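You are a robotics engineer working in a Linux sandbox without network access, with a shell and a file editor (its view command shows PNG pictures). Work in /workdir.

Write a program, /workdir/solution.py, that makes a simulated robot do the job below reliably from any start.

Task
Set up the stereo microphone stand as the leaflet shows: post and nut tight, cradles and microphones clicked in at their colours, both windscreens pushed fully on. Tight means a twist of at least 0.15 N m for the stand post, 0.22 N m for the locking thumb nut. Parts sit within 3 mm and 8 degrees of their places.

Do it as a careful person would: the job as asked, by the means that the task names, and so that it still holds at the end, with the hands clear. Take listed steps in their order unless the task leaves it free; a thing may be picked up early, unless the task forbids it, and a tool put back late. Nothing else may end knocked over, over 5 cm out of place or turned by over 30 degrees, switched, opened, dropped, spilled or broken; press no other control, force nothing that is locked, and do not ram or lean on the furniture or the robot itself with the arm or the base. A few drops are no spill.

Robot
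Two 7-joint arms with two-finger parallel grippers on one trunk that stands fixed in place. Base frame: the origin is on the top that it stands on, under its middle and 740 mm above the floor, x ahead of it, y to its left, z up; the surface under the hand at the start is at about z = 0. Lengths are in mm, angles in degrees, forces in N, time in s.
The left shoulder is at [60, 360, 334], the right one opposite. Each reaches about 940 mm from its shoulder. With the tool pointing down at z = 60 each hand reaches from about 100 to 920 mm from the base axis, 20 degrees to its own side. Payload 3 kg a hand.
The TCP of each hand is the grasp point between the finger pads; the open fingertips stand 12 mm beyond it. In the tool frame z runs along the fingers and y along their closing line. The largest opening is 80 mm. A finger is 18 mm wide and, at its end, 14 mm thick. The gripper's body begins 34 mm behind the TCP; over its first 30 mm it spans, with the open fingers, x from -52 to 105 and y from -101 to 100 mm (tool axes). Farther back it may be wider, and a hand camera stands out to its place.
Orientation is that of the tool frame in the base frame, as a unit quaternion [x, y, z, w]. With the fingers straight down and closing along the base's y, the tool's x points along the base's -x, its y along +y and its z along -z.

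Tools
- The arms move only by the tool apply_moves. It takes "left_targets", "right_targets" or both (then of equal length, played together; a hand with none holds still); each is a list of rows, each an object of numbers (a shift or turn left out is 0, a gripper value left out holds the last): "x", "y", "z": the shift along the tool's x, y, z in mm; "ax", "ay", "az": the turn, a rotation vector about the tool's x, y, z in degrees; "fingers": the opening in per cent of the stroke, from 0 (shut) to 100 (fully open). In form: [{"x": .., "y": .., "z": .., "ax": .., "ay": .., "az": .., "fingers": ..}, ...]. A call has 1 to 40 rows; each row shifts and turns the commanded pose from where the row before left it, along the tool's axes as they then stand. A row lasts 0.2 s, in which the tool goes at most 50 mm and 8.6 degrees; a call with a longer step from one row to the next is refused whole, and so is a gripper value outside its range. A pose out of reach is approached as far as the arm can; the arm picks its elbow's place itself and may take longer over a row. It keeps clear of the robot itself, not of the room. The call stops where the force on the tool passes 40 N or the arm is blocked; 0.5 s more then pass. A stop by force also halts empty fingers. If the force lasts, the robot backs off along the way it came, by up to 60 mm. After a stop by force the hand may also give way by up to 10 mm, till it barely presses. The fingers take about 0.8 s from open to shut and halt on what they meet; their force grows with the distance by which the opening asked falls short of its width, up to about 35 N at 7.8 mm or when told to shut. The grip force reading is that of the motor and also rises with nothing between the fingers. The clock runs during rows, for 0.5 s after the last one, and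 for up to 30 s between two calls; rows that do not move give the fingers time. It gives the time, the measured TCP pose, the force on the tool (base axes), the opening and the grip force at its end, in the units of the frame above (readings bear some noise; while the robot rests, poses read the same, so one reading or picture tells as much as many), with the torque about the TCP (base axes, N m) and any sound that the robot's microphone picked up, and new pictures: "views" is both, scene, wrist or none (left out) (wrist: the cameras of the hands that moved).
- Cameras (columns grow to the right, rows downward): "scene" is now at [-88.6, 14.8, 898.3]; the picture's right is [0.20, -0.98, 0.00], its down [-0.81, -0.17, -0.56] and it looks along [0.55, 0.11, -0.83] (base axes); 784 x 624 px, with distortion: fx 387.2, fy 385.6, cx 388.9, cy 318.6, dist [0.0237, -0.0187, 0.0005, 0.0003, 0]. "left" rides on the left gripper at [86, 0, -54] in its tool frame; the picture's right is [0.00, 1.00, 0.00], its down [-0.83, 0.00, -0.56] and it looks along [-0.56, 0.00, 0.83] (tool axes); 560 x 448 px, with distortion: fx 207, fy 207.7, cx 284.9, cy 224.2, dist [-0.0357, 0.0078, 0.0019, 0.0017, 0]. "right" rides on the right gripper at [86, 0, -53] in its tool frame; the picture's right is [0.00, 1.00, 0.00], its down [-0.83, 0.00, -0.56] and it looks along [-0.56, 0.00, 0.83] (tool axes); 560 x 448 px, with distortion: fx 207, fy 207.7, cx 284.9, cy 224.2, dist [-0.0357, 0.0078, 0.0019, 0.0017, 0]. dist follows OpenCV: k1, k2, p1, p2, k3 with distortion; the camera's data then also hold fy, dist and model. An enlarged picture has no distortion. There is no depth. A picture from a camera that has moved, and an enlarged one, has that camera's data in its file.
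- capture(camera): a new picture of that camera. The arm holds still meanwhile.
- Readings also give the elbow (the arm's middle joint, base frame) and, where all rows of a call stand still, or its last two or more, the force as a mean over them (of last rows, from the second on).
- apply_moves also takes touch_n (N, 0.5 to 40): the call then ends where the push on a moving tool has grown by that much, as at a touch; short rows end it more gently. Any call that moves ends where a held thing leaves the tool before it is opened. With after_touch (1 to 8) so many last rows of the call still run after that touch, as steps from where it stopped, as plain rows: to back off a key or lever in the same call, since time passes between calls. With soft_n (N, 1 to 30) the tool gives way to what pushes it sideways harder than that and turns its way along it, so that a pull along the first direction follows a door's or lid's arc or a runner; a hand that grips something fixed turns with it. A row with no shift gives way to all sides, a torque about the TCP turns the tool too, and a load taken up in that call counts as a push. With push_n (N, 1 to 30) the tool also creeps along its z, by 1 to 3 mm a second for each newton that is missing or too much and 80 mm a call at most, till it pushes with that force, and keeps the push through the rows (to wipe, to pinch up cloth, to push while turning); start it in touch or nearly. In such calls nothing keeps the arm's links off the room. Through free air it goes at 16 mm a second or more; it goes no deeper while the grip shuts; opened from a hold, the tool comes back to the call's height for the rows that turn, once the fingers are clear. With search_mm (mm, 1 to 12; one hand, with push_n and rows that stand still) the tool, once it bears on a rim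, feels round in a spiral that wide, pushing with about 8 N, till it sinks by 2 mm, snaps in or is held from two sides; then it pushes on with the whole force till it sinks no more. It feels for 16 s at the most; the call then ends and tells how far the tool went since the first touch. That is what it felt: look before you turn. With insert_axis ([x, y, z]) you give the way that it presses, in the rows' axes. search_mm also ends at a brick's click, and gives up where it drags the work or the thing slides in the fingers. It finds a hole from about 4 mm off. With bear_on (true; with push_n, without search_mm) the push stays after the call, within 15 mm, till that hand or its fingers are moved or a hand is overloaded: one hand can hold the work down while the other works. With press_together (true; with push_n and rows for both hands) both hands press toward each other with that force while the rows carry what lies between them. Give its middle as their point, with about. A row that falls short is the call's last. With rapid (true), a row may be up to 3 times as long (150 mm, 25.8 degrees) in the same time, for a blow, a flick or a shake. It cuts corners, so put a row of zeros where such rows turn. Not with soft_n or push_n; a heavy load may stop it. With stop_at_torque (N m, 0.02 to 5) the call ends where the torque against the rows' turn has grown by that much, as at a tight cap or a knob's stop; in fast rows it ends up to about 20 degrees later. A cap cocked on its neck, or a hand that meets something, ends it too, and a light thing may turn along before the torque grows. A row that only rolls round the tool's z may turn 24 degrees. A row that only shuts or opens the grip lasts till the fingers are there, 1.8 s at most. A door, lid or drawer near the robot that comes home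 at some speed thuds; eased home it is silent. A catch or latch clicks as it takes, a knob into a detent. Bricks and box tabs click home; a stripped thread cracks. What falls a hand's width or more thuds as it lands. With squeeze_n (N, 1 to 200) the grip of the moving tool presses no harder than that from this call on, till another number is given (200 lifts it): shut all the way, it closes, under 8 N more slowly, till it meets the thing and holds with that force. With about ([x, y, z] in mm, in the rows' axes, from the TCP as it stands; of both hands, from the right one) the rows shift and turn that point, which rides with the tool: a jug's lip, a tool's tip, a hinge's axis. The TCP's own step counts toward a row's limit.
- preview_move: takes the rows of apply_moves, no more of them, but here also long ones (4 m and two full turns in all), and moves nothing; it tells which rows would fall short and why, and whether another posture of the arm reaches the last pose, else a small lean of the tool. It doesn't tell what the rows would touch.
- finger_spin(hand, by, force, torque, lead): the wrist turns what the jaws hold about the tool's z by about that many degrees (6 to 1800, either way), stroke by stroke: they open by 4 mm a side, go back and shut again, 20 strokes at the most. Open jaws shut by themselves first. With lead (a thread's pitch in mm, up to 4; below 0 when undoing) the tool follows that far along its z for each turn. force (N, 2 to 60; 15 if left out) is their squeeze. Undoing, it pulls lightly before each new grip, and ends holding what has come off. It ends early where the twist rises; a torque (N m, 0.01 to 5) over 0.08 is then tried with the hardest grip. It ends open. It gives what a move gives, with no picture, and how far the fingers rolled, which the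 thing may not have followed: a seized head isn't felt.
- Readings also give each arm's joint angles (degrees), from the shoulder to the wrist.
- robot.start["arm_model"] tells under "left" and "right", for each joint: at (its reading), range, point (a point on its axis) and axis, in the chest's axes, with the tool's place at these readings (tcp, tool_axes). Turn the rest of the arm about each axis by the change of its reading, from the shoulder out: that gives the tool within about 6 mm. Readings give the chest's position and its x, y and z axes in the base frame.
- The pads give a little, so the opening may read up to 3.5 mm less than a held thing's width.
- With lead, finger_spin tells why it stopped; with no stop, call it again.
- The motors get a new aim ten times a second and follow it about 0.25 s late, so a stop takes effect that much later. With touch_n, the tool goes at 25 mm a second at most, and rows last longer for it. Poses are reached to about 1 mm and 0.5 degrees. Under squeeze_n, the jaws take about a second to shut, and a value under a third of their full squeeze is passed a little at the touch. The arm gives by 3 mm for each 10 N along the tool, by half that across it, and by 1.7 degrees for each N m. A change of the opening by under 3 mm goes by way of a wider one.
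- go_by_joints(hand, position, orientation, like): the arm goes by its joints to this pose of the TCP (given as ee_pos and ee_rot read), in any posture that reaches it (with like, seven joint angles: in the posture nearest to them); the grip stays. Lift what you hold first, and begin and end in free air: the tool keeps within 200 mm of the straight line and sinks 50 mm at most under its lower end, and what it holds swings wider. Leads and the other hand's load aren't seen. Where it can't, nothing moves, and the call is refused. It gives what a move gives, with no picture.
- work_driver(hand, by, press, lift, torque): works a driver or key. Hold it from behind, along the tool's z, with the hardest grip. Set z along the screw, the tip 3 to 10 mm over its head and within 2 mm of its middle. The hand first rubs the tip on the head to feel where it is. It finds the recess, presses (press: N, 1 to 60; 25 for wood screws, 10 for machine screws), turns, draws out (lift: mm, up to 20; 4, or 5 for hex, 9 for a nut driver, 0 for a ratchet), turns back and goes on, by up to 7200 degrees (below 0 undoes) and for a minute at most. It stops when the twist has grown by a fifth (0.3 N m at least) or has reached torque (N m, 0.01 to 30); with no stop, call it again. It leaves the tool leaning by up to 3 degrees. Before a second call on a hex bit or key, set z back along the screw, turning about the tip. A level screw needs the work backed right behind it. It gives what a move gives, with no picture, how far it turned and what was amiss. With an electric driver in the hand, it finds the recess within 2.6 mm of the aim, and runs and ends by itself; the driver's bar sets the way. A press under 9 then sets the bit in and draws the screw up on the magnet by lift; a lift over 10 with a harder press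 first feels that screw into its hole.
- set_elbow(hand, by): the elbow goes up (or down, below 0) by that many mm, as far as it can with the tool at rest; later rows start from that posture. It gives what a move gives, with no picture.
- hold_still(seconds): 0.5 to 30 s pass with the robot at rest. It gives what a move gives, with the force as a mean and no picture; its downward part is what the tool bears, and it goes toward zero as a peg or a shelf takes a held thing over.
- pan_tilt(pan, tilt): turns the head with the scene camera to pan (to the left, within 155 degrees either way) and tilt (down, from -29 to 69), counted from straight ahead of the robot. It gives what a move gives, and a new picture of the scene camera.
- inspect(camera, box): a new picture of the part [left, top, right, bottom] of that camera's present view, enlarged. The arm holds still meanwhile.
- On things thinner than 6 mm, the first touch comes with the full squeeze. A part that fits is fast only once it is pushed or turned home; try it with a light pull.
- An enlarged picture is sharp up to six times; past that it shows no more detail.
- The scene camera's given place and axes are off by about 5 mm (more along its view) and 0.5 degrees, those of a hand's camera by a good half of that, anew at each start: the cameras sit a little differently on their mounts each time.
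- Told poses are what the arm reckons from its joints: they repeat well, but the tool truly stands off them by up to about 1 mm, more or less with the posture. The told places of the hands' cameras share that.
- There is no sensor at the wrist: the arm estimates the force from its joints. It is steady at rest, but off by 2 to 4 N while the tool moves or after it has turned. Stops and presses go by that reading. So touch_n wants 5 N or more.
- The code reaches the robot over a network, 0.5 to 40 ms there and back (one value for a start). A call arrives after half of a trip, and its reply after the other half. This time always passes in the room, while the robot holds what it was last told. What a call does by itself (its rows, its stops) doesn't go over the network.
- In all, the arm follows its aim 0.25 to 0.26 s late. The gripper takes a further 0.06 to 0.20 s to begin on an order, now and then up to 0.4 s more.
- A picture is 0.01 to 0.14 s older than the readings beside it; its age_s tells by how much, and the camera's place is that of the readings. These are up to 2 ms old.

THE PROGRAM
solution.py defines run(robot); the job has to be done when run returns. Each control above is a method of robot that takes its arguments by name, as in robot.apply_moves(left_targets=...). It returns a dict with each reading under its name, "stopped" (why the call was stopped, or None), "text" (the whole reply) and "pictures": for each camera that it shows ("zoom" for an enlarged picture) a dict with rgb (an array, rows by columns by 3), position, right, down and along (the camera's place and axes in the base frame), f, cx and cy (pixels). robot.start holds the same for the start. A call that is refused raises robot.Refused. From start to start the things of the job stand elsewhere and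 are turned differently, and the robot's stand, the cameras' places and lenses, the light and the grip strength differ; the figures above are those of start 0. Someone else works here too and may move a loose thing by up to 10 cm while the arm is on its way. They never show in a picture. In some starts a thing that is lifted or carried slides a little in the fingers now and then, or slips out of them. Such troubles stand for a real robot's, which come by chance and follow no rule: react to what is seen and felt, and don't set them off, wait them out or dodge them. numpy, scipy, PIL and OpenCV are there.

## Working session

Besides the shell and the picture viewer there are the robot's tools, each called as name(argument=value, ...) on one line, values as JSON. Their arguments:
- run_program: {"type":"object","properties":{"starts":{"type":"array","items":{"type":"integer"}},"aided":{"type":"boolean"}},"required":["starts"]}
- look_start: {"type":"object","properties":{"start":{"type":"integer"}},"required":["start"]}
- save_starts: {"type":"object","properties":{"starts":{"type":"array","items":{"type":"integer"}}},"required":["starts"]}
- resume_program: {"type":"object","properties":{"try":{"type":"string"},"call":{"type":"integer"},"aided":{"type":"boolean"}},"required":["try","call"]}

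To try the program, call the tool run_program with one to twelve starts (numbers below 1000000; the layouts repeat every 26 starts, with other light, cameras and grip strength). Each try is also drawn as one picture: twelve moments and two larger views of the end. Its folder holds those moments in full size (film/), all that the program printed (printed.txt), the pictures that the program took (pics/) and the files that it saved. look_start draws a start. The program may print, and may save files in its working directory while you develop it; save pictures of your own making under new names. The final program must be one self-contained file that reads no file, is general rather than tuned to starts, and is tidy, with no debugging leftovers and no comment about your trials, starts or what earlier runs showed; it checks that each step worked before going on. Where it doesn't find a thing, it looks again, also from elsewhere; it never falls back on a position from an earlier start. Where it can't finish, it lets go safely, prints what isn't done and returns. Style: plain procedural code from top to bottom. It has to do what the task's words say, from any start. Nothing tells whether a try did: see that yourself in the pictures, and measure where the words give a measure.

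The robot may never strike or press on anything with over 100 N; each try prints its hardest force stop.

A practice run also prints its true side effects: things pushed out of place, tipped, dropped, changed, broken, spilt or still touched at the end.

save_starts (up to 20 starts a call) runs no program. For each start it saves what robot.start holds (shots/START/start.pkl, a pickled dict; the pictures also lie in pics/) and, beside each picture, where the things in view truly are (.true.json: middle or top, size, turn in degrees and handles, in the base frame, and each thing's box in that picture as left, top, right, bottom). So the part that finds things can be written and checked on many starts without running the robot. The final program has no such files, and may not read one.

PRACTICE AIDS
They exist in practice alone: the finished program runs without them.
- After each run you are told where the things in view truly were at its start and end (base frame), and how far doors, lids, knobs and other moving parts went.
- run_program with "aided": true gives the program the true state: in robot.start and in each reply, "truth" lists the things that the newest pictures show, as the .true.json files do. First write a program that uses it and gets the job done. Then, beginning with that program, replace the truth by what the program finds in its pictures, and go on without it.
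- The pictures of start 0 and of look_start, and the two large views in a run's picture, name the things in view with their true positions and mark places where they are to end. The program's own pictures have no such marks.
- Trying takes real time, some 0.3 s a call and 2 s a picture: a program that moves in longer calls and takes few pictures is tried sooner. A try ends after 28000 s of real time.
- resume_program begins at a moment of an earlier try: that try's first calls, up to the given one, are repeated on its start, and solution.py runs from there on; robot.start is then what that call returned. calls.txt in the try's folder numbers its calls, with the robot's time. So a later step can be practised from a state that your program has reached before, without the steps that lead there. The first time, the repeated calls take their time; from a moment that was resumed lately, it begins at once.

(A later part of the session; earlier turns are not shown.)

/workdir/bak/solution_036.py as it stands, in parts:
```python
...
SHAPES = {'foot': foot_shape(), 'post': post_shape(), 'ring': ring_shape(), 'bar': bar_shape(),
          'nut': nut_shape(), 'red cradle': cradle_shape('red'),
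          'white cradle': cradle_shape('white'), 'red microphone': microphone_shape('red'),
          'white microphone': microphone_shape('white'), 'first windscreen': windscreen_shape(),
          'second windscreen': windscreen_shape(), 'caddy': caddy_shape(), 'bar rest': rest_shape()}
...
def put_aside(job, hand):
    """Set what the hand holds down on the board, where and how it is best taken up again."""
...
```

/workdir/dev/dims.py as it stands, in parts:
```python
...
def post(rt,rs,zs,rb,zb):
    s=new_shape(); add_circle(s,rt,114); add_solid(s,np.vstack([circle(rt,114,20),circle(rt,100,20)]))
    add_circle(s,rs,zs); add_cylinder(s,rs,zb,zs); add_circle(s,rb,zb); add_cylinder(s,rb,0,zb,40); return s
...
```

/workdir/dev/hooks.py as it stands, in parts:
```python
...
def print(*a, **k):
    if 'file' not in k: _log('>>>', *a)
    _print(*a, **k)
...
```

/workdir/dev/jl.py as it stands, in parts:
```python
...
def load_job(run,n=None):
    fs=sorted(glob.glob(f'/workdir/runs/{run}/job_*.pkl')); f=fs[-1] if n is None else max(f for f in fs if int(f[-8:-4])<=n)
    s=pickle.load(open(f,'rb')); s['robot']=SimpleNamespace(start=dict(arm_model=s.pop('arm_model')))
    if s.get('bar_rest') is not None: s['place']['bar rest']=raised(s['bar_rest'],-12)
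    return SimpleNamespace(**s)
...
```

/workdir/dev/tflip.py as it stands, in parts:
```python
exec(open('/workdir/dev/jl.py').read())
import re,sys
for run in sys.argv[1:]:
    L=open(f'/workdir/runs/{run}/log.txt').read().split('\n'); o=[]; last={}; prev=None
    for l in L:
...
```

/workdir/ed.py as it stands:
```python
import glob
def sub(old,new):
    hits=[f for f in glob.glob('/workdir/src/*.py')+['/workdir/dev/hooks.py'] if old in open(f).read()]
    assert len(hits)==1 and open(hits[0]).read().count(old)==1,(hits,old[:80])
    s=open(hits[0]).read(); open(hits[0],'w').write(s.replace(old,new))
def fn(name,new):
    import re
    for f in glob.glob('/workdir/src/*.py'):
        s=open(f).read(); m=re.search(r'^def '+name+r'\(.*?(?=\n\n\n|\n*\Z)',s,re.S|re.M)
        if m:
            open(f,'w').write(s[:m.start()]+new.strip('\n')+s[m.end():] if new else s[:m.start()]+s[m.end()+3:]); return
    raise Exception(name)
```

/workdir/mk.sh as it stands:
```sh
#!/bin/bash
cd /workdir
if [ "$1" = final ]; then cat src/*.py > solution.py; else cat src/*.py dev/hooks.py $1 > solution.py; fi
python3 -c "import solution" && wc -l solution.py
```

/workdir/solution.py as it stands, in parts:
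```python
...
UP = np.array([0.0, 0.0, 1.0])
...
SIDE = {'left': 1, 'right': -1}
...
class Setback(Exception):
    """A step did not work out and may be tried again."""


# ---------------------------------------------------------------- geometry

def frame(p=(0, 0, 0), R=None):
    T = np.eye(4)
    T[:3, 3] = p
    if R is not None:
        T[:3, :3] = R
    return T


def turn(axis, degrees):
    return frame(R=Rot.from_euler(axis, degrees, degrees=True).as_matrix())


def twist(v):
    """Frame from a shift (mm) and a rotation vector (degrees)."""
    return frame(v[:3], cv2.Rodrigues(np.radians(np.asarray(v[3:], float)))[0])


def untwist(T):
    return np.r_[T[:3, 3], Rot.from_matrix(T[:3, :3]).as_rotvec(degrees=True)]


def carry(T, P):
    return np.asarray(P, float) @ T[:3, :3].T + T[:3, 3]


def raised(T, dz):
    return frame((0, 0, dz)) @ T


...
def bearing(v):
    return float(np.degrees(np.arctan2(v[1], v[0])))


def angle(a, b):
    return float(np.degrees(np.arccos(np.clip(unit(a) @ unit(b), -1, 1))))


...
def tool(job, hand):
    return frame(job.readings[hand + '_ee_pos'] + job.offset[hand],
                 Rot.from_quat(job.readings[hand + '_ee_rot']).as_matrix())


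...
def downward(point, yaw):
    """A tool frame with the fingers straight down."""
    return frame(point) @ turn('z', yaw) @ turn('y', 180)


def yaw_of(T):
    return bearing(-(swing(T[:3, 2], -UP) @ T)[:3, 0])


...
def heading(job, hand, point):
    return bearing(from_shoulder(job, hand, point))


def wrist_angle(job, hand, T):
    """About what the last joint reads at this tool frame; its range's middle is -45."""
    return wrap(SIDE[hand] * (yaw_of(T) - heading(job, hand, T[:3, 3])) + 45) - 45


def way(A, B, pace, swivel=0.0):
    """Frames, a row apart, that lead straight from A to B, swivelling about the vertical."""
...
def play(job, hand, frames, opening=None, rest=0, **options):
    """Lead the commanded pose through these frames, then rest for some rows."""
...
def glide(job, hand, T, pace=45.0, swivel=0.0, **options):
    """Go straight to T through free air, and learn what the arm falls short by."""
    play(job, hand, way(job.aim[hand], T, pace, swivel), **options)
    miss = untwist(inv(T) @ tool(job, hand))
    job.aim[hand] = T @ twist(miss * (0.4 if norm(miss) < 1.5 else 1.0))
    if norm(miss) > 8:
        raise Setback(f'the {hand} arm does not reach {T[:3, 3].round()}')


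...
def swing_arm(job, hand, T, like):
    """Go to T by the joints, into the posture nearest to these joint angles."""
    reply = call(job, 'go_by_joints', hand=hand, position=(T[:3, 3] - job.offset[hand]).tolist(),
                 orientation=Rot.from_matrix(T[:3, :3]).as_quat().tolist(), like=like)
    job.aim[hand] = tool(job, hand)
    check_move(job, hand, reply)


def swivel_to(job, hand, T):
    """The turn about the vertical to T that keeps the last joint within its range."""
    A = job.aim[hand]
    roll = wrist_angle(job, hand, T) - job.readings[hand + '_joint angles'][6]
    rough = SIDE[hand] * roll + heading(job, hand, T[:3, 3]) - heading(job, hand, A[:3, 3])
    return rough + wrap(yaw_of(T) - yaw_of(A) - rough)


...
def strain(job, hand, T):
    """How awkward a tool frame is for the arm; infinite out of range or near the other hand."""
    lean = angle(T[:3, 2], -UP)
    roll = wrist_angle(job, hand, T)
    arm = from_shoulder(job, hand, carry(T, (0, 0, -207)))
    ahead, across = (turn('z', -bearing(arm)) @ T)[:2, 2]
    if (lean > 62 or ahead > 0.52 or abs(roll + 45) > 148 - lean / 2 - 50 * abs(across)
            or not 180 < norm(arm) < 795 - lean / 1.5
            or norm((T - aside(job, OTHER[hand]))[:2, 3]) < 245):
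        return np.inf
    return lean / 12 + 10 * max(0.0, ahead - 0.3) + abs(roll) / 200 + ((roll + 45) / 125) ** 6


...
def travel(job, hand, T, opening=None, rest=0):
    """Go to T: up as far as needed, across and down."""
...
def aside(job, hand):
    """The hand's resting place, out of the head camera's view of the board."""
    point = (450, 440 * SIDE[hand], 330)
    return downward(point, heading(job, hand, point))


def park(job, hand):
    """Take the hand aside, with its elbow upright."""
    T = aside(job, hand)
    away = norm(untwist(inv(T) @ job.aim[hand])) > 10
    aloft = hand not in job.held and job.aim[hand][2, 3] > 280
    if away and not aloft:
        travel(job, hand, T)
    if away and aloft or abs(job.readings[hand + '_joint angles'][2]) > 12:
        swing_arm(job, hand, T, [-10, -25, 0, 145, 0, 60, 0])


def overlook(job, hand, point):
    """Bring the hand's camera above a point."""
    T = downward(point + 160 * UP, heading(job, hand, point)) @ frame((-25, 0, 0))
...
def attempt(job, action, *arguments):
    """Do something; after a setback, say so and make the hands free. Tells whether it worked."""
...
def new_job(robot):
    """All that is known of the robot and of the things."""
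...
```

View /workdir/runs/044_start130/film.png

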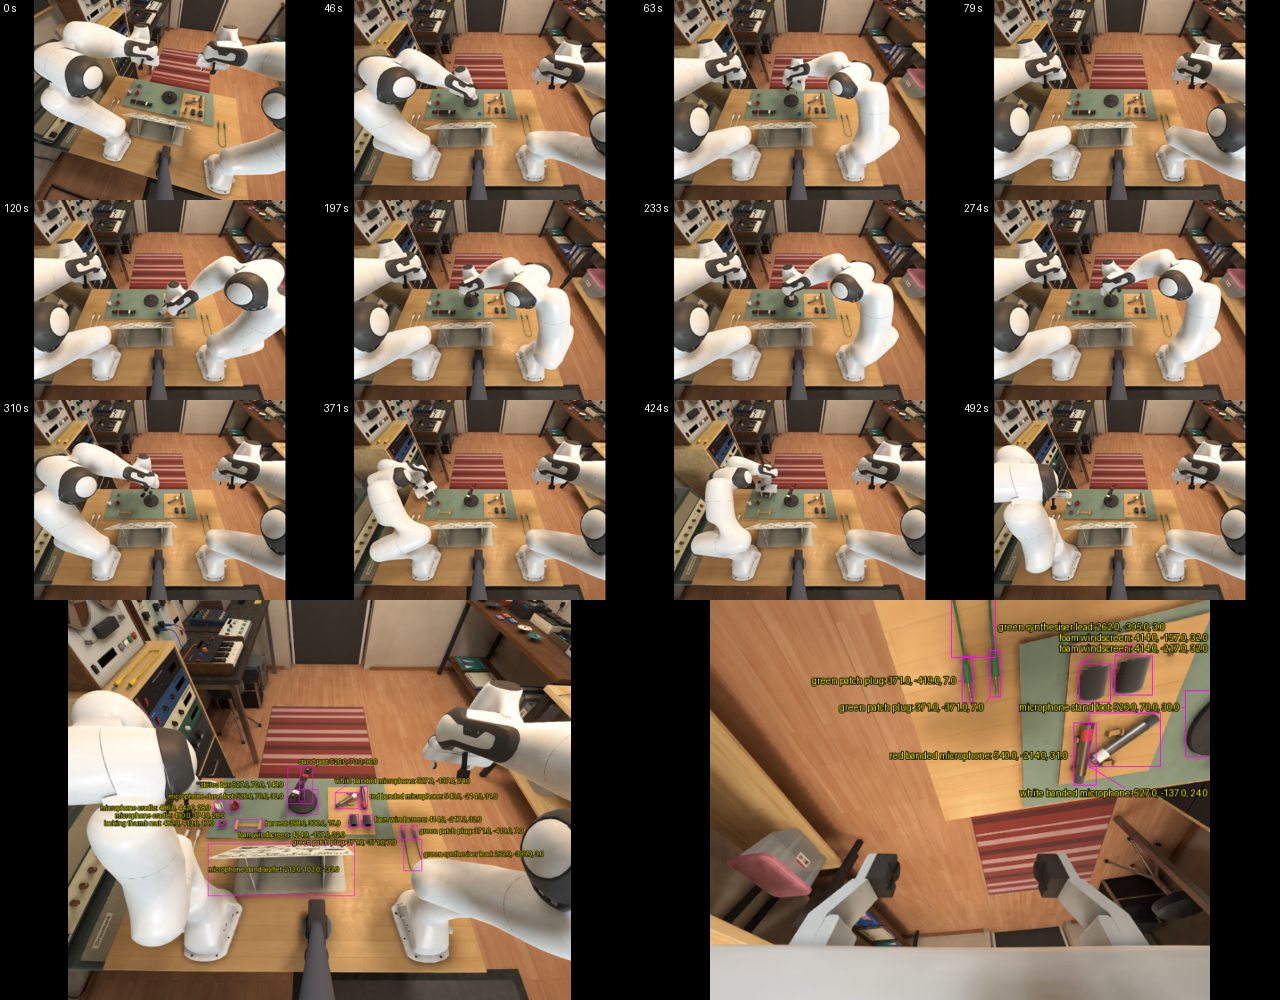

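```bash
cd /workdir && sed -n 196,246p runs/044_start130/calls.txt | awk '{printf "%s:%s:%s ", $1,$2,$4}'; echo; cat dev/hooks.py | head -120; python3 - <<'EOF'
import pickle
s=pickle.load(open('shots/0/start.pkl','rb'))
print(s['arm_model']['left']['range'])
EOF
```

```text
196:417.0:apply_moves 197:417.0:inspect 198:420.1:apply_moves 199:420.1:inspect 200:421.1:apply_moves 201:423.8:apply_moves 202:424.7:apply_moves 203:425.6:apply_moves 204:427.0:apply_moves 205:428.3:apply_moves 206:428.4:inspect 207:451.5:apply_moves 208:452.5:apply_moves 209:453.6:apply_moves 210:454.7:apply_moves 211:455.9:apply_moves 212:457.0:apply_moves 213:458.1:apply_moves 214:459.3:apply_moves 215:460.4:apply_moves 216:461.5:apply_moves 217:462.9:apply_moves 218:464.2:apply_moves 219:467.1:apply_moves 220:470.4:apply_moves 221:472.9:apply_moves 222:473.7:apply_moves 223:474.4:apply_moves 224:475.1:apply_moves 225:475.9:apply_moves 226:476.6:apply_moves 227:477.5:apply_moves 228:478.2:apply_moves 229:478.9:apply_moves 230:479.7:apply_moves 231:480.4:apply_moves 232:481.1:apply_moves 233:481.9:apply_moves 234:482.6:apply_moves 235:483.4:apply_moves 236:484.1:apply_moves 237:484.8:apply_moves 238:485.6:apply_moves 239:486.3:apply_moves 240:487.1:apply_moves 241:487.8:apply_moves 242:488.5:apply_moves 243:489.3:apply_moves 244:490.0:apply_moves 245:490.8:apply_moves 246:491.5:apply_moves 


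# ======== DEV HOOKS
import time as _time, pickle as _pickle, json as _json, os as _os, traceback as _tb
np.set_printoptions(suppress=True, linewidth=200, precision=2)
_D = dict(n=0, clock=0.0, truth={}, pic=0, t0=_time.time(), job=None)
_OPT = _json.load(open('/workdir/dev/opt.json'))
def _log(*a):
    with open('log.txt', 'a') as f: print(f"[{_D['n']} {_D['clock']:.0f}s]", *a, file=f)
def _p(T):
    if T is None: return 'None'
    return f"{T[:3,3].round(1)} z{T[:3,2].round(2)} xb{bearing(T[:3,0]):.1f}"
def _name(shape):
    return next((n for n, s in SHAPES.items() if s is shape), '?')
def _draw(tag, views, shape, T, T0=None):
    ims = []
    for v in views:
        im = v['rgb'][:, :, ::-1].copy()
        for X, col in ((T0, (0, 0, 255)), (T, (0, 255, 0))):
            if X is not None:
                P, _ = edges_seen(v, shape, X, v['C'])
                for q in project(v, carry(X, P)):
                    cv2.circle(im, tuple(np.round(q * 16).astype(int).tolist()), 16, col, -1, cv2.LINE_AA, 4)
        ims.append(im)
    H = max(i.shape[0] for i in ims)
    cv2.imwrite(f"fit_{_D['n']:04d}_{tag.replace(' ', '_')}.jpg", np.hstack([np.pad(i, ((0, H - i.shape[0]), (0, 0), (0, 0))) for i in ims]), [1, 90])
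def _wrap(name, after=None, before=None):
    f = globals()[name]
    def g(*a, **k):
        s = before(*a, **k) if before else None
        t = _time.process_time()
        r = f(*a, **k)
        _D['dt'] = _time.process_time() - t; _D['s'] = s
        try:
            if after: after(r, *a, **k)
        except Exception as e: _log('HOOK', name, repr(e))
        return r
    globals()[name] = g
def _a_call(r, job, control, **k):
    assert _time.time() - _D['t0'] < _OPT.get('limit', 5000), 'dev time limit'
    _D['n'] += 1; _D['clock'] = r.get('clock', _D['clock'])
    if r.get('pictures'): _D.setdefault('seen', []).append(r.get('truth') or [])
    extra = [l for l in r['text'].split('\n') if l and not l.startswith(('clock', 'left_', 'right_', 'chest', 'head pan', 'left joints', 'right joints', 'stops so far'))]
    if extra and control not in ('inspect', 'capture', 'pan_tilt'): _log('  !', control, extra)
    with open('trace.txt', 'a') as f:
        for h in SIDE:
            if h + '_targets' in k or k.get('hand') == h:
                R = job.readings
                print(_D['n'], f"{_D['clock']:.1f}", control[:6], h[0], np.array(R[h + '_ee_pos']), f"yaw {yaw_of(tool(job, h)):.1f} lean {angle(tool(job, h)[:3, 2], -UP):.1f}", 'F', np.array(R[h + '_contact_force']), 'w', R[h + '_gripper_width'], R[h + '_grasp_force'], 'j', np.array(R[h + '_joint angles']).round(), 'e', np.array(R[h + '_elbow']).round(), file=f)
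_wrap('call', _a_call)
def _a_near(r, view, shape, T, reach):
    if norm(view['C'][:3, 3] - T[:3, 3]) < 600 or r[0] < 0.65:
        _log('  near', _name(shape), f'{r[0]:.2f}', _p(r[1]), 'moved', (middle(shape, r[1]) - middle(shape, T)).round(1))
        _draw('near ' + _name(shape), [view], shape, r[1])
_wrap('find_near', _a_near)
_wrap('find_anywhere', lambda r, view, shape, up, spots: _D.setdefault('any', []).extend(round(float(s), 2) for s, T in r))
def _a_afresh(r, job, views, name, *a, **k):
    if 'any' in _D: _log('  afresh', name, _p(r), sorted(_D.pop('any', []))[::-1][:5], f"{_D['dt']:.1f}s")
_wrap('look_for', _a_afresh)
def _a_close(r, views, shape, T, axes, reach, give):
    _log('  close', _name(shape), len(views), f'{r[1]:.2f}', _p(r[0]), 'd', untwist(inv(axes) @ r[0] @ inv(T) @ axes).round(1), f"{_D['dt']:.1f}s")
    _draw('close ' + _name(shape), views, shape, r[0])
    if _OPT.get('dump'): _pickle.dump(([{k: x for k, x in v.items() if isinstance(k, str) and k != 'screens'} | dict(screens=[(_name(s) if _name(s) != '?' else s, b) for s, b in v['screens']]) for v in views], _name(shape), T, axes, reach, give), open(f"close_{_D['n']:04d}.pkl", 'wb'))
_wrap('find_close_up', _a_close)
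_wrap('find_bench', lambda r, job: _log('bench', _p(job.board), 'caddy', _p(job.place['caddy']), job.tone))
_wrap('calibrate', lambda r, job, hand: _log('calibrate', hand, r, untwist(job.fix[hand])))
_wrap('get_ready', lambda r, job: _log('ready', job.offset, untwist(job.fix['scene'])))
_wrap('plan_grip', lambda r, job, hand, name, place: _tb.extract_stack()[-3].name == 'pick_up' and _log('  plan', name, hand, f'{r[0]:.1f}', _p(r[1]), r[2:], f"{_D['dt']:.1f}s"))
_wrap('close_on', lambda r, job, hand, T, across: _log('  closed', width(job, hand), untwist(inv(T) @ tool(job, hand)), job.readings[hand + '_contact_force']))
_wrap('feed', lambda r, job, hand, T, start, end, **k: _log('  feed', start, end, f'-> {r:.1f}', _p(T), job.readings[hand + '_contact_force']))
_wrap('lean_on', lambda r, job, hand, T, force: _log('  lean', force, (tool(job, hand) - T)[:3, 3], job.readings[hand + '_contact_force']))
_wrap('ease_along', lambda r, job, hand, T, axis, *a, **k: _log('  eased', f'{r:.1f}', (tool(job, hand) - T)[:3, 3] - r * axis, job.readings[hand + '_contact_force']))
_wrap('misfit', lambda r, job, hand, name: _log('  CONFIRM', name, (inv(seat_of(job, name)) @ job.place[name])[:3, 3]))
_wrap('move_stand', lambda r, job, move: _log('  move_stand', _p(job.place['foot'])))
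def _yaws(job, camera='scene'):
    if 'truth' in job.robot.start:
        seen = list({(t['name'], str(t.get('centre'))): t for l in _D['seen'][-3:] for t in l}.values())
        old = _D.setdefault('old', []); new = [t for t in seen if 'yaw' in t and 'tilt' in t and not any(o['name'] == t['name'] and norm(np.subtract(o['centre'], t['centre'])) < 1.8 and abs(wrap(o['yaw'] - t['yaw'])) < 2.5 for o in old[-60:])]
        _log('  TRUE', ' '.join(f"{t['name'].split()[-1][:4]}{np.array(t['centre']).astype(int).tolist()}/{t['yaw']:.0f}/{t['tilt']}".replace(' ', '') for t in new)); old += new
_wrap('head_views', lambda r, job: _yaws(job))
_wrap('follow_stand', lambda r, job: _log('  STAND MOVED', _p(job.place['foot'])) if norm(_D['s'] - job.place['foot']) > 0 else 0, lambda job: job.place['foot'])
def _b_fit(job, fitting, name):
    _log('=====', name, f"real {_time.time() - _D['t0']:.0f}")
    _pickle.dump({k: v for k, v in vars(job).items() if k != 'robot'} | dict(arm_model=job.robot.start['arm_model'], lens={c: {k: x for k, x in v.items() if isinstance(k, str)} for c, v in job.lens.items()}), open(f"job_{_D['n']:04d}.pkl", 'wb'))
_wrap('fit_part', before=_b_fit)
_print = print
def print(*a, **k):
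    if 'file' not in k: _log('>>>', *a)
    _print(*a, **k)
_run = run
def run(robot):
    if robot.start['clock'] > 0:
        state = _pickle.load(open(_OPT['resume'], 'rb'))
        _D['n'] = int(_OPT['resume'][-8:-4])
        robot.start['arm_model'] = state.pop('arm_model')
        if 'done' not in state: state.update(done=set(state['stand'][1:]), misses={name: [] for name in SHAPES})
        globals()['new_job'] = lambda robot: SimpleNamespace(robot=robot, **state)
        globals()['get_ready'] = lambda job: None
    try:
        _run(robot)
    except Exception:
        _log(_tb.format_exc()); _print('CRASH', _tb.format_exc()[-120:])
    _print('calls', _D['n'], 'clock', _D['clock'], 'real', round(_time.time() - _D['t0']), 'cpu', round(_time.process_time()))
def _true(job, *names):
    r = call(job, 'capture', camera='scene')
    _log('TRUE', [(t['name'], t['centre'], t['yaw'], t['tilt']) for t in r.get('truth', []) if any(n in t['name'] for n in names)])
[[-164.0, 164.0], [-99.0, 99.0], [-164.0, 164.0], [6.0, 174.0], [-164.0, 164.0], [-33.0, 179.0], [-209.0, 119.0]]
```

```bash
cd /workdir && cp bak/solution_036.py solution.py && cat >> solution.py <<'EOF'


def run(robot):
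    job = new_job(robot) if robot.start.get('pictures') and 'left' in robot.start['pictures'] and 'right' in robot.start['pictures'] else None
    job = SimpleNamespace(robot=robot, readings=dict(robot.start), clips=0, offset={h: np.zeros(3) for h in SIDE}, held={})
    job.aim = {h: tool(job, h) for h in SIDE}
    robot.start['arm_model'] = {'left': {'point': [[60, 360, 334]]}, 'right': {'point': [[60, -360, 334]]}}
    def show(tag): print(tag, job.readings['left_ee_pos'], 'yaw %.0f lean %.0f' % (yaw_of(tool(job, 'left')), angle(tool(job, 'left')[:3, 2], -UP)), 'wrist %.0f' % wrist_angle(job, 'left', tool(job, 'left')), job.readings['left_joint angles'], job.readings['left_elbow'])
    show('start')
    T = downward((426, 416, 179), heading(job, 'left', (402, 413)))
    sw = swivel_to(job, 'left', T); print('swivel', sw)
    fr = way(job.aim['left'], T, 45, sw)
    for i in range(0, len(fr), 4):
        play(job, 'left', fr[i:i + 4]); show(i)
    job.aim['left'] = tool(job, 'left')
    play(job, 'left', way(job.aim['left'], raised(job.aim['left'], 130), 45)); show('up')
    try: swing_arm(job, 'left', aside(job, 'left'), [-10, -25, 0, 145, 0, 60, 0])
    except Setback as e: print(e)
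    show('swung')
EOF
```

```text
(no output)
```

resume_program(try="044_start130", call=218)

```text
start 130: the program ran to its end; ended at 474 s after 4 calls; force stops 0; side effects: none; picture: runs/045_start130/film.png
truly, at the start (base frame, mm): microphone stand foot middle [527.0, 70.0, 30.0], turned -155.0 degrees; damping ring middle [387.0, -8.0, 14.0], turned -93.0 degrees; stereo bar middle [398.0, 300.0, 31.0], turned 90.0 degrees; foam windscreen middle [414.0, -217.0, 32.0], turned 90.0 degrees; foam windscreen middle [414.0, -157.0, 32.0], turned 90.0 degrees; stand post middle [393.0, -90.0, 71.0], turned 90.0 degrees; locking thumb nut middle [588.0, 387.0, 17.0], turned 102.0 degrees; microphone cradle middle [486.0, 442.0, 28.0], turned -60.0 degrees; white banded microphone middle [527.0, -137.0, 24.0], turned -145.0 degrees; microphone cradle middle [490.0, 374.0, 28.0], turned -38.0 degrees; red banded microphone middle [540.0, -214.0, 31.0], turned 90.0 degrees; bar rest middle [398.0, 300.0, 15.0], turned 90.0 degrees; microphone caddy middle [483.0, -150.0, 19.0], turned 90.0 degrees; microphone project board middle [503.0, 70.0, 5.0], turned 90.0 degrees; microphone stand leaflet middle [212.0, 103.0, 133.0], turned 92.0 degrees; green patch plug middle [371.0, -371.0, 7.0], turned 71.0 degrees
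truly, at the end (base frame, mm): microphone stand foot middle [526.0, 70.0, 30.0], turned -155.0 degrees; damping ring middle [527.0, 69.0, 134.0], turned 140.0 degrees; stereo bar middle [527.0, 70.0, 148.0], turned -21.0 degrees; foam windscreen middle [414.0, -217.0, 32.0], turned 90.0 degrees; foam windscreen middle [414.0, -157.0, 32.0], turned 90.0 degrees; stand post middle [526.0, 70.0, 96.0], turned 88.0 degrees; locking thumb nut middle [402.0, 413.0, 17.0], turned -91.0 degrees; microphone cradle middle [486.0, 442.0, 28.0], turned -60.0 degrees; white banded microphone middle [527.0, -137.0, 24.0], turned -145.0 degrees; microphone cradle middle [490.0, 374.0, 28.0], turned -38.0 degrees; red banded microphone middle [540.0, -214.0, 31.0], turned 90.0 degrees; green patch plug middle [371.0, -419.0, 7.0], turned -71.0 degrees; green patch plug middle [371.0, -371.0, 7.0], turned 71.0 degrees; bar rest middle [398.0, 300.0, 15.0], turned 90.0 degrees; green synthesiser lead middle [262.0, -395.0, 3.0]; microphone caddy middle [483.0, -150.0, 19.0], turned 90.0 degrees
start [376.6, 422.7, 63.2] yaw -21 lean 35 wrist -32 [-116.5, 53.3, 58.7, 158.9, -144.3, 14.6, 52.9] [-1.1, 641.0, 488.1]
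swivel 29.94512538671428
0 [396.0, 419.6, 106.7] yaw -10 lean 22 wrist -20 [-114.4, 28.7, 76.5, 162.4, -108.8, 11.5, 54.7] [62.9, 547.0, 602.0]
4 [409.3, 417.2, 149.6] yaw 1 lean 9 wrist -8 [-125.5, -20.3, 102.4, 143.2, -132.0, -32.5, 119.0] [199.1, 303.9, 624.0]
up [409.2, 417.2, 152.7] yaw 1 lean 9 wrist -8 [-124.5, -20.3, 101.3, 143.1, -132.6, -32.9, 119.6] [197.1, 302.8, 624.9]
swung [450.3, 440.0, 330.2] yaw 12 lean 0 wrist 0 [-10.7, -26.0, -0.9, 145.5, -0.2, 60.6, 0.3] [-4.0, 349.0, 654.0]
```

```bash
cd /workdir && cp solution.py dev/exp_stuck.py && cp bak/solution_036.py solution.py; python3 - <<'EOF'
import glob,re,numpy as np
J=[]
for f in sorted(glob.glob('runs/03[0-3]_*/trace.txt')):
    for l in open(f):
        m=re.search(r' j \[([^\]]*)\]',l)
        if m: J.append((f,l,np.array(m.group(1).split(),float)))
A=np.array([j[2] for j in J]); print(len(A)); 
for q in (0,0.1,1,50,99,99.9,100): print(q,np.percentile(A,q,axis=0).round())
import collections
c=collections.Counter(j[0] for j in J if abs(j[2][2])>45); print(c)
EOF
```

```text
20316
0 [-141.  -47. -142.   26. -120.  -18. -209.]
0.1 [ -96.  -38.  -54.   46.  -85.   -1. -195.]
1 [ -48.  -28.  -23.   69.  -39.    3. -194.]
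50 [ 10.  12.  21. 134.  -5.  40. -20.]
99 [ 61.  53.  59. 167.  63.  74.  58.]
99.9 [ 84.  73. 114. 172.  94. 101. 110.]
100 [136.  79. 144. 174. 112. 120. 120.]
Counter({'runs/032_start98/trace.txt': 114, 'runs/031_start90/trace.txt': 107, 'runs/031_start91/trace.txt': 86, 'runs/031_start87/trace.txt': 82, 'runs/031_start85/trace.txt': 79, 'runs/031_start88/trace.txt': 69, 'runs/032_start108/trace.txt': 68, 'runs/030_start80/trace.txt': 67, 'runs/033_start116/trace.txt': 64, 'runs/030_start84/trace.txt': 59, 'runs/033_start119/trace.txt': 48, 'runs/030_start81/trace.txt': 35, 'runs/032_start106/trace.txt': 35, 'runs/030_start82/trace.txt': 34, 'runs/031_start89/trace.txt': 33, 'runs/033_start115/trace.txt': 29, 'runs/033_start120/trace.txt': 28, 'runs/030_start79/trace.txt': 25, 'runs/033_start111/trace.txt': 24, 'runs/033_start113/trace.txt': 23, 'runs/031_start94/trace.txt': 22, 'runs/033_start117/trace.txt': 21, 'runs/031_start96/trace.txt': 18, 'runs/030_start77/trace.txt': 13, 'runs/033_start109/trace.txt': 11, 'runs/030_start73/trace.txt': 10, 'runs/033_start114/trace.txt': 8, 'runs/032_start105/trace.txt': 7, 'runs/031_start86/trace.txt': 6, 'runs/033_start112/trace.txt': 6, 'runs/031_start95/trace.txt': 5, 'runs/033_start110/trace.txt': 4, 'runs/032_start104/trace.txt': 1})
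```

```bash
cd /workdir && cat > dev/tposture.py <<'EOF'
import glob,re,pickle,sys
sys.path.insert(0,'/workdir')
from solution import *
s=pickle.load(open('shots/0/start.pkl','rb'))
def fk(hand,q):
    m=s['arm_model'][hand]; M=np.eye(4)
    for i in range(7):
        p=np.array(m['point'][i]); a=np.array(m['axis'][i])
        M=M@frame(p)@twist(np.r_[0,0,0,a*(q[i]-m['at'][i])])@frame(-p)
    return frame((0,0,334))@M@frame(m['tcp'],np.array(m['tool_axes']).T)
def planar(hand,T):
    w=carry(T,(0,0,-207)); arm=w[:2]-(60,360*SIDE[hand])
    ahead,across,down=(turn('z',-bearing(arm))@T)[:3,2]
    pitch=np.arctan2(ahead,-down)
    e=np.array([norm(arm)-88*np.cos(pitch), w[2]-334-88*np.sin(pitch)])
    return norm(arm),ahead,across,norm(e)
if __name__=='__main__':
    rows=[]
    for f in sorted(glob.glob('runs/03[0-3]_*/trace.txt')):
        prev={'l':False,'r':False}
        for l in open(f):
            q=np.array(re.search(r' j \[([^\]]*)\]',l).group(1).split(),float); h=l.split()[3]
            hand={'l':'left','r':'right'}[h]
            T=fk(hand,q); p=planar(hand,T); rows.append((*p,*q,T[2,3]))
            bad=abs(q[2])>75 or abs(q[4])>100 or q[5]<-3
            if bad and not prev[h]: print(f[5:17],l.split()[0],h,T[:3,3].round(),'arm %.0f ahead %.2f across %.2f fold %.0f'%p,q.astype(int))
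            prev[h]=bad
    R=np.array(rows); np.save('/tmp/post.npy',R)
    for lo,hi in zip((0,200,220,240,260,280,300,350),(200,220,240,260,280,300,350,900)):
        m=(R[:,3]>=lo)&(R[:,3]<hi)
        if m.any(): print(lo,hi,m.sum(),'j4',np.percentile(R[m,7],[50,100]),'|j3|',np.percentile(abs(R[m,6]),[50,90,100]),'|j5|',np.percentile(abs(R[m,8]),[50,90,100]))
    print(planar('left',fk('left',[-116.5, 53.3, 58.7, 158.9, -144.3, 14.6, 52.9])), planar('left',fk('left',[-116.5, 53.3, 58.7, 158.9, -144.3, 14.6, 52.9])@frame((0,0,48))))
EOF
python3 dev/tposture.py
```

```text
030_start77/ 791 r [ 473. -243.  111.] arm 344 ahead 0.40 across -0.21 fold 274 [  28    9  -20  147 -112    4  -59]
030_start80/ 183 l [583. 422. 229.] arm 483 ahead 0.15 across -0.56 fold 400 [-98  21  86 139  25  29 -92]
030_start80/ 223 l [439.  66. 169.] arm 479 ahead 0.00 across 0.01 fold 393 [ -40   18   76  140  -29   39 -146]
030_start80/ 413 l [439.  68. 202.] arm 477 ahead 0.01 across 0.01 fold 396 [ -54   14   91  140  -22   42 -208]
030_start80/ 415 l [472.  73. 205.] arm 502 ahead 0.00 across 0.01 fold 421 [114  16 -79 135  22  44 117]
030_start84/ 297 l [599. 208. 227.] arm 514 ahead 0.15 across -0.63 fold 429 [-72  46  81 134 -13  27 -67]
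031_start96/ 238 l [305.  69.  86.] arm 307 ahead 0.31 across 0.41 fold 245 [ -12   11   59  157 -109   28  -41]
032_start108 294 l [429. 394. 177.] arm 370 ahead 0.01 across -0.00 fold 286 [-141   20  131  160  -26   36   18]
032_start108 305 l [487.  45. 193.] arm 529 ahead 0.01 across -0.00 fold 445 [-69 -34 103 128  44  52 -17]
032_start108 666 r [ 449. -438.  333.] arm 396 ahead 0.00 across 0.00 fold 371 [-140   39  134  144  -29   68   25]
032_start108 817 r [ 417. -241.  110.] arm 297 ahead 0.37 across -0.19 fold 226 [  12    3   -3  155 -116    5  -54]
032_start98/ 289 l [443. 341.  37.] arm 326 ahead 0.24 across -0.37 fold 276 [  28   18  -22  151  110   25 -147]
033_start119 125 l [563. 428. 230.] arm 463 ahead 0.14 across -0.63 fold 378 [-107   34   91  144   10   25  -84]
033_start119 154 l [449.  74. 196.] arm 481 ahead 0.01 across 0.01 fold 399 [ -60   -8   97  140   12   39 -129]
033_start119 986 r [ 386. -308.   87.] arm 287 ahead 0.18 across 0.31 fold 213 [  96  -19 -104  174   -9   -7 -130]
200 220 2 j4 [173.5 174. ] |j3| [103.5 103.9 104. ] |j5| [8.5 8.9 9. ]
220 240 119 j4 [170. 172.] |j3| [ 2.  17.2 96. ] |j5| [  8.  19. 117.]
240 260 199 j4 [167. 169.] |j3| [  8.  34. 134.] |j5| [  6.  19. 109.]
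260 280 276 j4 [164. 165.] |j3| [  5.5  22.5 144. ] |j5| [ 10.5  30.  118. ]
280 300 415 j4 [160. 162.] |j3| [ 12.  32. 131.] |j5| [  7.  23. 120.]
300 350 1674 j4 [151. 158.] |j3| [13. 32. 56.] |j5| [ 8. 23. 86.]
350 900 17631 j4 [130. 149.] |j3| [ 22.  40. 142.] |j5| [ 8. 24. 79.]
(np.float64(231.97010709408656), np.float64(0.37905201076280004), np.float64(-0.42720491993548815), np.float64(205.38593666216087)) (np.float64(251.00362191847526), np.float64(0.41268563904460015), np.float64(-0.3948101237389421), np.float64(249.28664814128183))
```

```bash
cd /workdir && PYTHONPATH=/workdir python3 - <<'EOF'
from ed import *
sub('''    """A step did not work out and may be tried again."""
''','''    """A step did not work out and may be tried again."""


class FellShort(Setback):
    """The arm cannot go on along a straight way in its present posture."""
''')
sub("raise Setback(f'the {hand} arm does not reach","raise FellShort(f'the {hand} arm does not reach")
sub('''    return lean / 12 + 10 * max(0.0, ahead - 0.3) + abs(roll) / 200 + ((roll + 45) / 125) ** 6
''','''    cramp = 10 * max(0.0, ahead - 0.3) + max(0.0, ahead) * max(0.0, 380 - norm(arm)) / 4
    return lean / 12 + cramp + abs(roll) / 200 + ((roll + 45) / 125) ** 6
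''')
fn('park','''
def park(job, hand):
    """Take the hand aside, with its elbow upright; by the joints where no straight way leads."""
    T = aside(job, hand)
    away = norm(untwist(inv(T) @ job.aim[hand])) > 10
    aloft = hand not in job.held and job.aim[hand][2, 3] > 280
    if away and not aloft:
        with suppress(FellShort):
            travel(job, hand, T)
            away = False
    if away or abs(job.readings[hand + '_joint angles'][2]) > 12:
        swing_arm(job, hand, T, [-10, -25, 0, 145, 0, 60, 0])
''')
sub("import re\nfrom itertools","import re\nfrom contextlib import suppress\nfrom itertools")
EOF
./mk.sh final && diff bak/solution_036.py solution.py; cp solution.py bak/solution_046.py; head -30 dev/tflip.py; (time timeout 500 python3 dev/mock.py 3 0.05) 2>&1 | tail -25
```

```text
1986 solution.py
6a7
> from contextlib import suppress
30a32,35
> class FellShort(Setback):
>     """The arm cannot go on along a straight way in its present posture."""
> 
> 
808c813
<         raise Setback(f'the {hand} arm does not reach {T[:3, 3].round()}')
---
>         raise FellShort(f'the {hand} arm does not reach {T[:3, 3].round()}')
938c943,944
<     return lean / 12 + 10 * max(0.0, ahead - 0.3) + abs(roll) / 200 + ((roll + 45) / 125) ** 6
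---
>     cramp = 10 * max(0.0, ahead - 0.3) + max(0.0, ahead) * max(0.0, 380 - norm(arm)) / 4
>     return lean / 12 + cramp + abs(roll) / 200 + ((roll + 45) / 125) ** 6
1079c1085
<     """Take the hand aside, with its elbow upright."""
---
>     """Take the hand aside, with its elbow upright; by the joints where no straight way leads."""
1084,1085c1090,1093
<         travel(job, hand, T)
<     if away and aloft or abs(job.readings[hand + '_joint angles'][2]) > 12:
---
>         with suppress(FellShort):
>             travel(job, hand, T)
>             away = False
>     if away or abs(job.readings[hand + '_joint angles'][2]) > 12:
exec(open('/workdir/dev/jl.py').read())
import re,sys
for run in sys.argv[1:]:
    L=open(f'/workdir/runs/{run}/log.txt').read().split('\n'); o=[]; last={}; prev=None
    for l in L:
        m=re.match(r'\[(\d+) \S+\s+(near|afresh) ([a-z ]+?) (?:[0-9.]+ )?\[([^\]]*)\] z\[([^\]]*)\]',l)
        if m and (m[2]=='afresh' or last.get(m[3],[0])[0]!=int(m[1])): last[m[3]]=(int(m[1]),frame(np.array(m[4].split(),float))@swing(UP,unit(np.array(m[5].split(),float)+(1e-3,0,0))))
        m=re.match(r'\[(\d+) \S+\s+plan ([a-z ]+) (left|right)',l)
        if m and 'over' in SHAPES[m[2]]:
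            n,name,cam=int(m[1]),m[2],m[3]; sh=SHAPES[name]; job=load_job(run,n); v=cview(job,run,n,cam); T=last[name][1]
            vs=[v] if last[name][0]==n else [prev,v]; prev=v
            g=(5,5,4,3,3,5); R=(3,2,1.5,1,.7)
            A,a=refit(vs,sh,T,g,R); B,b=refit(vs,sh,A@sh['over'],g,R)
            if name=='post' and A[2,2]>.9: continue
            o.append(f"{name.split()[-1][0]}{len(vs)}/{angle(T[:3,2],UP):.0f}:{a-b:.2f}{telltale_score(vs,sh,A)-telltale_score(vs,sh,B):+.2f}".replace('0.','.'))
    print(run[-3:],' '.join(o),flush=True)
The post is on.
The ring is on.
The bar is on.
The nut is on.
The red cradle is on.
The white cradle is on.
The red microphone is on.
The white microphone is on.
The first windscreen is on.
The second windscreen is on.
The stand is set up.
calls 552

real	0m14.178s
user	0m14.336s
sys	0m0.040s
```

```bash
cd /workdir && cat dev/jl.py; ls runs/*_start{0,26,52,78,104}/job_0[12]*.pkl 2>/dev/null | tail -6; cat > dev/tlay.py <<'EOF'
import sys,pickle,glob,importlib.util
sys.path.insert(0,'/workdir/dev')
def load(p):
    sp=importlib.util.spec_from_file_location('m',p); m=importlib.util.module_from_spec(sp); sp.loader.exec_module(m); return m
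from tposture import planar
import numpy as np
from multiprocessing import Pool
class Got(Exception): pass
def one(a):
    f,name,k=a; out=[]
    for p in ('bak/solution_036.py','bak/solution_046.py'):
        m=load(p); st=pickle.load(open(f,'rb')); am=st.pop('arm_model')
        job=m.SimpleNamespace(robot=m.SimpleNamespace(start={'arm_model':am}),**st)
        if name not in job.place: return ''
        hand='left' if job.place[name][1,3]>0 else 'right'
        gs=[g for g in m.SHAPES[name]['grips'] if m.angle(g[2][:3,2],-m.UP)>40]
        if not gs: return ''
        g=gs[k*7%len(gs)][2]; job.place.pop(name); job.held[hand]=(name,g)
        def tr(job,hand,T): raise Got(T)
        m.travel=tr
        try: m.put_aside(job,hand)
        except Got as e:
            T=m.raised(e.args[0],-20)
            out.append('arm %.0f ah %.2f ac %.2f fold %.0f'%planar(hand,T@m.frame((0,0,-48)))+' tilt %.0f'%m.angle((T@m.inv(g))[:3,2],m.UP))
    return f'{f[9:17]} {name} g{m.angle(g[:3,2],-m.UP):.0f} | '+' | '.join(out)
if __name__=='__main__':
    jobs=[(sorted(glob.glob(d+'/job_*.pkl'))[0],n,k+i) for i,d in enumerate(['runs/032_start104','runs/032_start108','runs/032_start98','runs/031_start96']) for n in ('nut','ring','red cradle') for k in (0,1)]
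    with Pool(4) as P:
        for l in P.imap(one,jobs):
            if l: print(l,flush=True)
EOF
timeout 550 python3 dev/tlay.py
```

```text
exec(open('/workdir/dev/off.py').read())
def load_job(run,n=None):
    fs=sorted(glob.glob(f'/workdir/runs/{run}/job_*.pkl')); f=fs[-1] if n is None else max(f for f in fs if int(f[-8:-4])<=n)
    s=pickle.load(open(f,'rb')); s['robot']=SimpleNamespace(start=dict(arm_model=s.pop('arm_model')))
    if s.get('bar_rest') is not None: s['place']['bar rest']=raised(s['bar_rest'],-12)
    return SimpleNamespace(**s)
def jview(job,run,n,cam):
    v=mkview(f'/workdir/runs/{run}/pics/{n:03d}_zoom'); v['C']=frame(job.offset[cam])@v['C']@job.fix[cam]; v['board tone']=job.tone[cam]
    v['screens']=[(SHAPES[k],inv(job.place[k])) for k in job.stand]; return v
def pics(run):
    out=[]
    for f in sorted(glob.glob(f'/workdir/runs/{run}/pics/*_zoom.json'),key=lambda f:int(f.split('/')[-1].split('_')[0])):
        out.append((int(f.split('/')[-1].split('_')[0]),np.array(json.load(open(f))['position'])))
    return out
def pic_of_call(run,n):
    k=sum(1 for l in open(f'/workdir/runs/{run}/calls.txt') if 'inspect' in l and int(l.split()[0])<=n)
    return pics(run)[k-1][0]
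def cview(job,run,n,cam): return jview(job,run,pic_of_call(run,n),cam)
def show_search(job,views,name,reach=8):
    for finds in searches(job,views,name,reach):
        finds=sorted(finds,key=lambda f:-f[0])[:2]
        print('   ',' | '.join(f"{s:.2f} {middle(SHAPES[name],T).round().astype(int)} tilt{angle(T[:3,2],UP):.0f} b{bearing(T[:3,2]):.0f}" for s,T in finds))
runs/032_start104/job_0192.pkl
runs/032_start104/job_0238.pkl
runs/032_start104/job_0249.pkl
runs/032_start104/job_0260.pkl
runs/032_start104/job_0272.pkl
runs/032_start104/job_0281.pkl
```

```bash
cd /workdir && ls runs/032_start104/job_* runs/032_start108/job_* | tr '\n' ' '; python3 - <<'EOF'
import pickle,glob
for f in sorted(glob.glob('runs/032_start104/job_*'))[:4]: print(f, list(pickle.load(open(f,'rb'))['place']))
EOF
sed -i "s/job_\*.pkl'))\[0\]/job_*.pkl'))[3]/" dev/tlay.py; timeout 550 python3 dev/tlay.py
```

```text
runs/032_start104/job_0038.pkl runs/032_start104/job_0075.pkl runs/032_start104/job_0113.pkl runs/032_start104/job_0132.pkl runs/032_start104/job_0171.pkl runs/032_start104/job_0192.pkl runs/032_start104/job_0238.pkl runs/032_start104/job_0249.pkl runs/032_start104/job_0260.pkl runs/032_start104/job_0272.pkl runs/032_start104/job_0281.pkl runs/032_start108/job_0036.pkl runs/032_start108/job_0073.pkl runs/032_start108/job_0093.pkl runs/032_start108/job_0129.pkl runs/032_start108/job_0167.pkl runs/032_start108/job_0187.pkl runs/032_start108/job_0243.pkl runs/032_start108/job_0325.pkl runs/032_start108/job_0361.pkl runs/032_start108/job_0394.pkl runs/032_start108/job_0427.pkl runs/032_start108/job_0434.pkl runs/032_start108/job_0563.pkl runs/032_start108/job_0703.pkl runs/032_start108/job_0801.pkl runs/032_start108/job_0821.pkl runs/032_start104/job_0038.pkl ['foot', 'caddy']
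runs/032_start104/job_0075.pkl ['foot', 'caddy', 'ring', 'bar', 'nut', 'red cradle', 'white cradle', 'red microphone', 'white microphone', 'first windscreen', 'second windscreen', 'bar rest', 'post']
runs/032_start104/job_0113.pkl ['foot', 'caddy', 'bar rest', 'post', 'bar', 'nut', 'red cradle', 'white cradle', 'red microphone', 'white microphone', 'first windscreen', 'second windscreen', 'ring']
runs/032_start104/job_0132.pkl ['foot', 'caddy', 'bar rest', 'post', 'ring', 'nut', 'red cradle', 'white cradle', 'red microphone', 'white microphone', 'first windscreen', 'second windscreen']
start104 nut g45 | arm 232 ah 0.38 ac 0.43 fold 203 tilt 10 | arm 481 ah -0.41 ac -0.40 fold 407 tilt 10
start104 nut g128 | arm 370 ah 0.50 ac -0.00 fold 321 tilt 98 | arm 370 ah 0.50 ac -0.00 fold 321 tilt 98multiprocessing.pool.RemoteTraceback: 
"""
Traceback (most recent call last):
  File "/workdir/dev/tlay.py", line 21, in one
    try: m.put_aside(job,hand)
         ~~~~~~~~~~~^^^^^^^^^^
  File "/workdir/bak/solution_036.py", line 1618, in put_aside
    spots = free_spots(job, hand, np.ptp(SHAPES[name]['cloud'], axis=0).max() / 2)
  File "/workdir/bak/solution_036.py", line 1577, in free_spots
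    + 30 * (forearm_gap(job, hand, T) < 40))
            ~~~~~~~~~~~^^^^^^^^^^^^^^
  File "/workdir/bak/solution_036.py", line 945, in forearm_gap
    P = carry(inv(end), np.vstack([outline(job, name)[::9] for name in job.stand]))
                                   ~~~~~~~^^^^^^^^^^^
  File "/workdir/bak/solution_036.py", line 894, in outline
    return carry(job.place[name], SHAPES[name]['cloud'])
                 ~~~~~~~~~^^^^^^
KeyError: 'ring'
"""

The above exception was the direct cause of the following exception:

Traceback (most recent call last):
  File "/workdir/dev/tlay.py", line 29, in <module>
    for l in P.imap(one,jobs):
             ~~~~~~^^^^^^^^^^
KeyError: 'ring'
```

```bash
cd /workdir && sed -i "s/if name not in job.place: return ''/if name not in job.place or name in job.stand: return ''/" dev/tlay.py; timeout 500 python3 dev/tlay.py; cp bak/solution_046.py solution.py; cat >> solution.py <<'EOF'


def run(robot):
    import pickle
    st = pickle.load(open('/workdir/runs/032_start104/job_0192.pkl', 'rb'))
    robot.start['arm_model'] = st.pop('arm_model')
    job = SimpleNamespace(robot=robot, **st)
    job.readings = dict(robot.start); job.held = {}; job.retreat = {}
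    job.aim = {h: tool(job, h) for h in SIDE}
    print(attempt(job, overlook, 'left', np.array([402., 413, 19])))
    print(job.readings['left_ee_pos'], job.readings['left_joint angles'])
    print(attempt(job, overlook, 'left', np.array([402., 413, 19])))
    print(job.readings['left_ee_pos'], job.readings['left_joint angles'])
EOF
```

```text
start104 nut g45 | arm 232 ah 0.38 ac 0.43 fold 203 tilt 10 | arm 481 ah -0.41 ac -0.40 fold 407 tilt 10
start104 nut g128 | arm 370 ah 0.50 ac -0.00 fold 321 tilt 98 | arm 370 ah 0.50 ac -0.00 fold 321 tilt 98multiprocessing.pool.RemoteTraceback: 
"""
Traceback (most recent call last):
  File "/workdir/dev/tlay.py", line 21, in one
    try: m.put_aside(job,hand)
         ~~~~~~~~~~~^^^^^^^^^^
  File "/workdir/bak/solution_036.py", line 1621, in put_aside
    for more, T, place in layings(job, hand, spot):
                          ~~~~~~~^^^^^^^^^^^^^^^^^
  File "/workdir/bak/solution_036.py", line 1600, in layings
    seat, yaw = seat_of(job, name), heading(job, hand, spot)
                ~~~~~~~^^^^^^^^^^^
  File "/workdir/bak/solution_036.py", line 901, in seat_of
    return job.place[base] @ seat
           ~~~~~~~~~^^^^^^
KeyError: 'bar'
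"""

The above exception was the direct cause of the following exception:

Traceback (most recent call last):
  File "/workdir/dev/tlay.py", line 29, in <module>
    for l in P.imap(one,jobs):
             ~~~~~~^^^^^^^^^^
KeyError: 'bar'
```

resume_program(try="044_start130", call=218)

```text
start 130: the program ran to its end; ended at 477 s after 6 calls; force stops 0; side effects: none; picture: runs/046_start130/film.png
truly, at the start (base frame, mm): microphone stand foot middle [527.0, 70.0, 30.0], turned -155.0 degrees; damping ring middle [387.0, -8.0, 14.0], turned -93.0 degrees; stereo bar middle [398.0, 300.0, 31.0], turned 90.0 degrees; foam windscreen middle [414.0, -217.0, 32.0], turned 90.0 degrees; foam windscreen middle [414.0, -157.0, 32.0], turned 90.0 degrees; stand post middle [393.0, -90.0, 71.0], turned 90.0 degrees; locking thumb nut middle [588.0, 387.0, 17.0], turned 102.0 degrees; microphone cradle middle [486.0, 442.0, 28.0], turned -60.0 degrees; white banded microphone middle [527.0, -137.0, 24.0], turned -145.0 degrees; microphone cradle middle [490.0, 374.0, 28.0], turned -38.0 degrees; red banded microphone middle [540.0, -214.0, 31.0], turned 90.0 degrees; bar rest middle [398.0, 300.0, 15.0], turned 90.0 degrees; microphone caddy middle [483.0, -150.0, 19.0], turned 90.0 degrees; microphone project board middle [503.0, 70.0, 5.0], turned 90.0 degrees; microphone stand leaflet middle [212.0, 103.0, 133.0], turned 92.0 degrees; green patch plug middle [371.0, -371.0, 7.0], turned 71.0 degrees
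truly, at the end (base frame, mm): microphone stand foot middle [526.0, 70.0, 30.0], turned -155.0 degrees; damping ring middle [527.0, 69.0, 134.0], turned 140.0 degrees; stereo bar middle [527.0, 70.0, 148.0], turned -21.0 degrees; foam windscreen middle [414.0, -217.0, 32.0], turned 90.0 degrees; foam windscreen middle [414.0, -157.0, 32.0], turned 90.0 degrees; stand post middle [526.0, 70.0, 96.0], turned 88.0 degrees; locking thumb nut middle [402.0, 413.0, 17.0], turned -91.0 degrees; microphone cradle middle [486.0, 442.0, 28.0], turned -60.0 degrees; white banded microphone middle [527.0, -137.0, 24.0], turned -145.0 degrees; microphone cradle middle [490.0, 374.0, 28.0], turned -38.0 degrees; red banded microphone middle [540.0, -214.0, 31.0], turned 90.0 degrees; bar rest middle [398.0, 300.0, 15.0], turned 90.0 degrees; green patch plug middle [371.0, -419.0, 7.0], turned -71.0 degrees; green patch plug middle [371.0, -371.0, 7.0], turned 71.0 degrees; green synthesiser lead middle [262.0, -395.0, 3.0]; microphone stand leaflet middle [212.0, 103.0, 133.0], turned 92.0 degrees
Setback: the left arm does not reach [427. 417. 179.].
False
[450.4, 439.6, 329.7] [-10.3, -25.9, -1.1, 145.4, -0.8, 60.6, 0.6]
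True
[426.8, 415.6, 178.6] [-8.3, -14.2, -0.4, 160.7, 0.3, 33.6, 0.2]
```

```bash
cd /workdir && ./mk.sh final && md5sum solution.py bak/solution_046.py && cp -r src bak/src_046 && awk 'length>100' solution.py | wc -l; grep -n -i "truth\|pickle\|open(" solution.py; ls -d runs/* | sed 's/.*start//' | sort -n | uniq | tail -8 | tr '\n' ' '
```

```text
1986 solution.py
df56e39354aacf1a3b86853c36c4124e  solution.py
df56e39354aacf1a3b86853c36c4124e  bak/solution_046.py
0
125 126 127 128 129 130 131 145 
```

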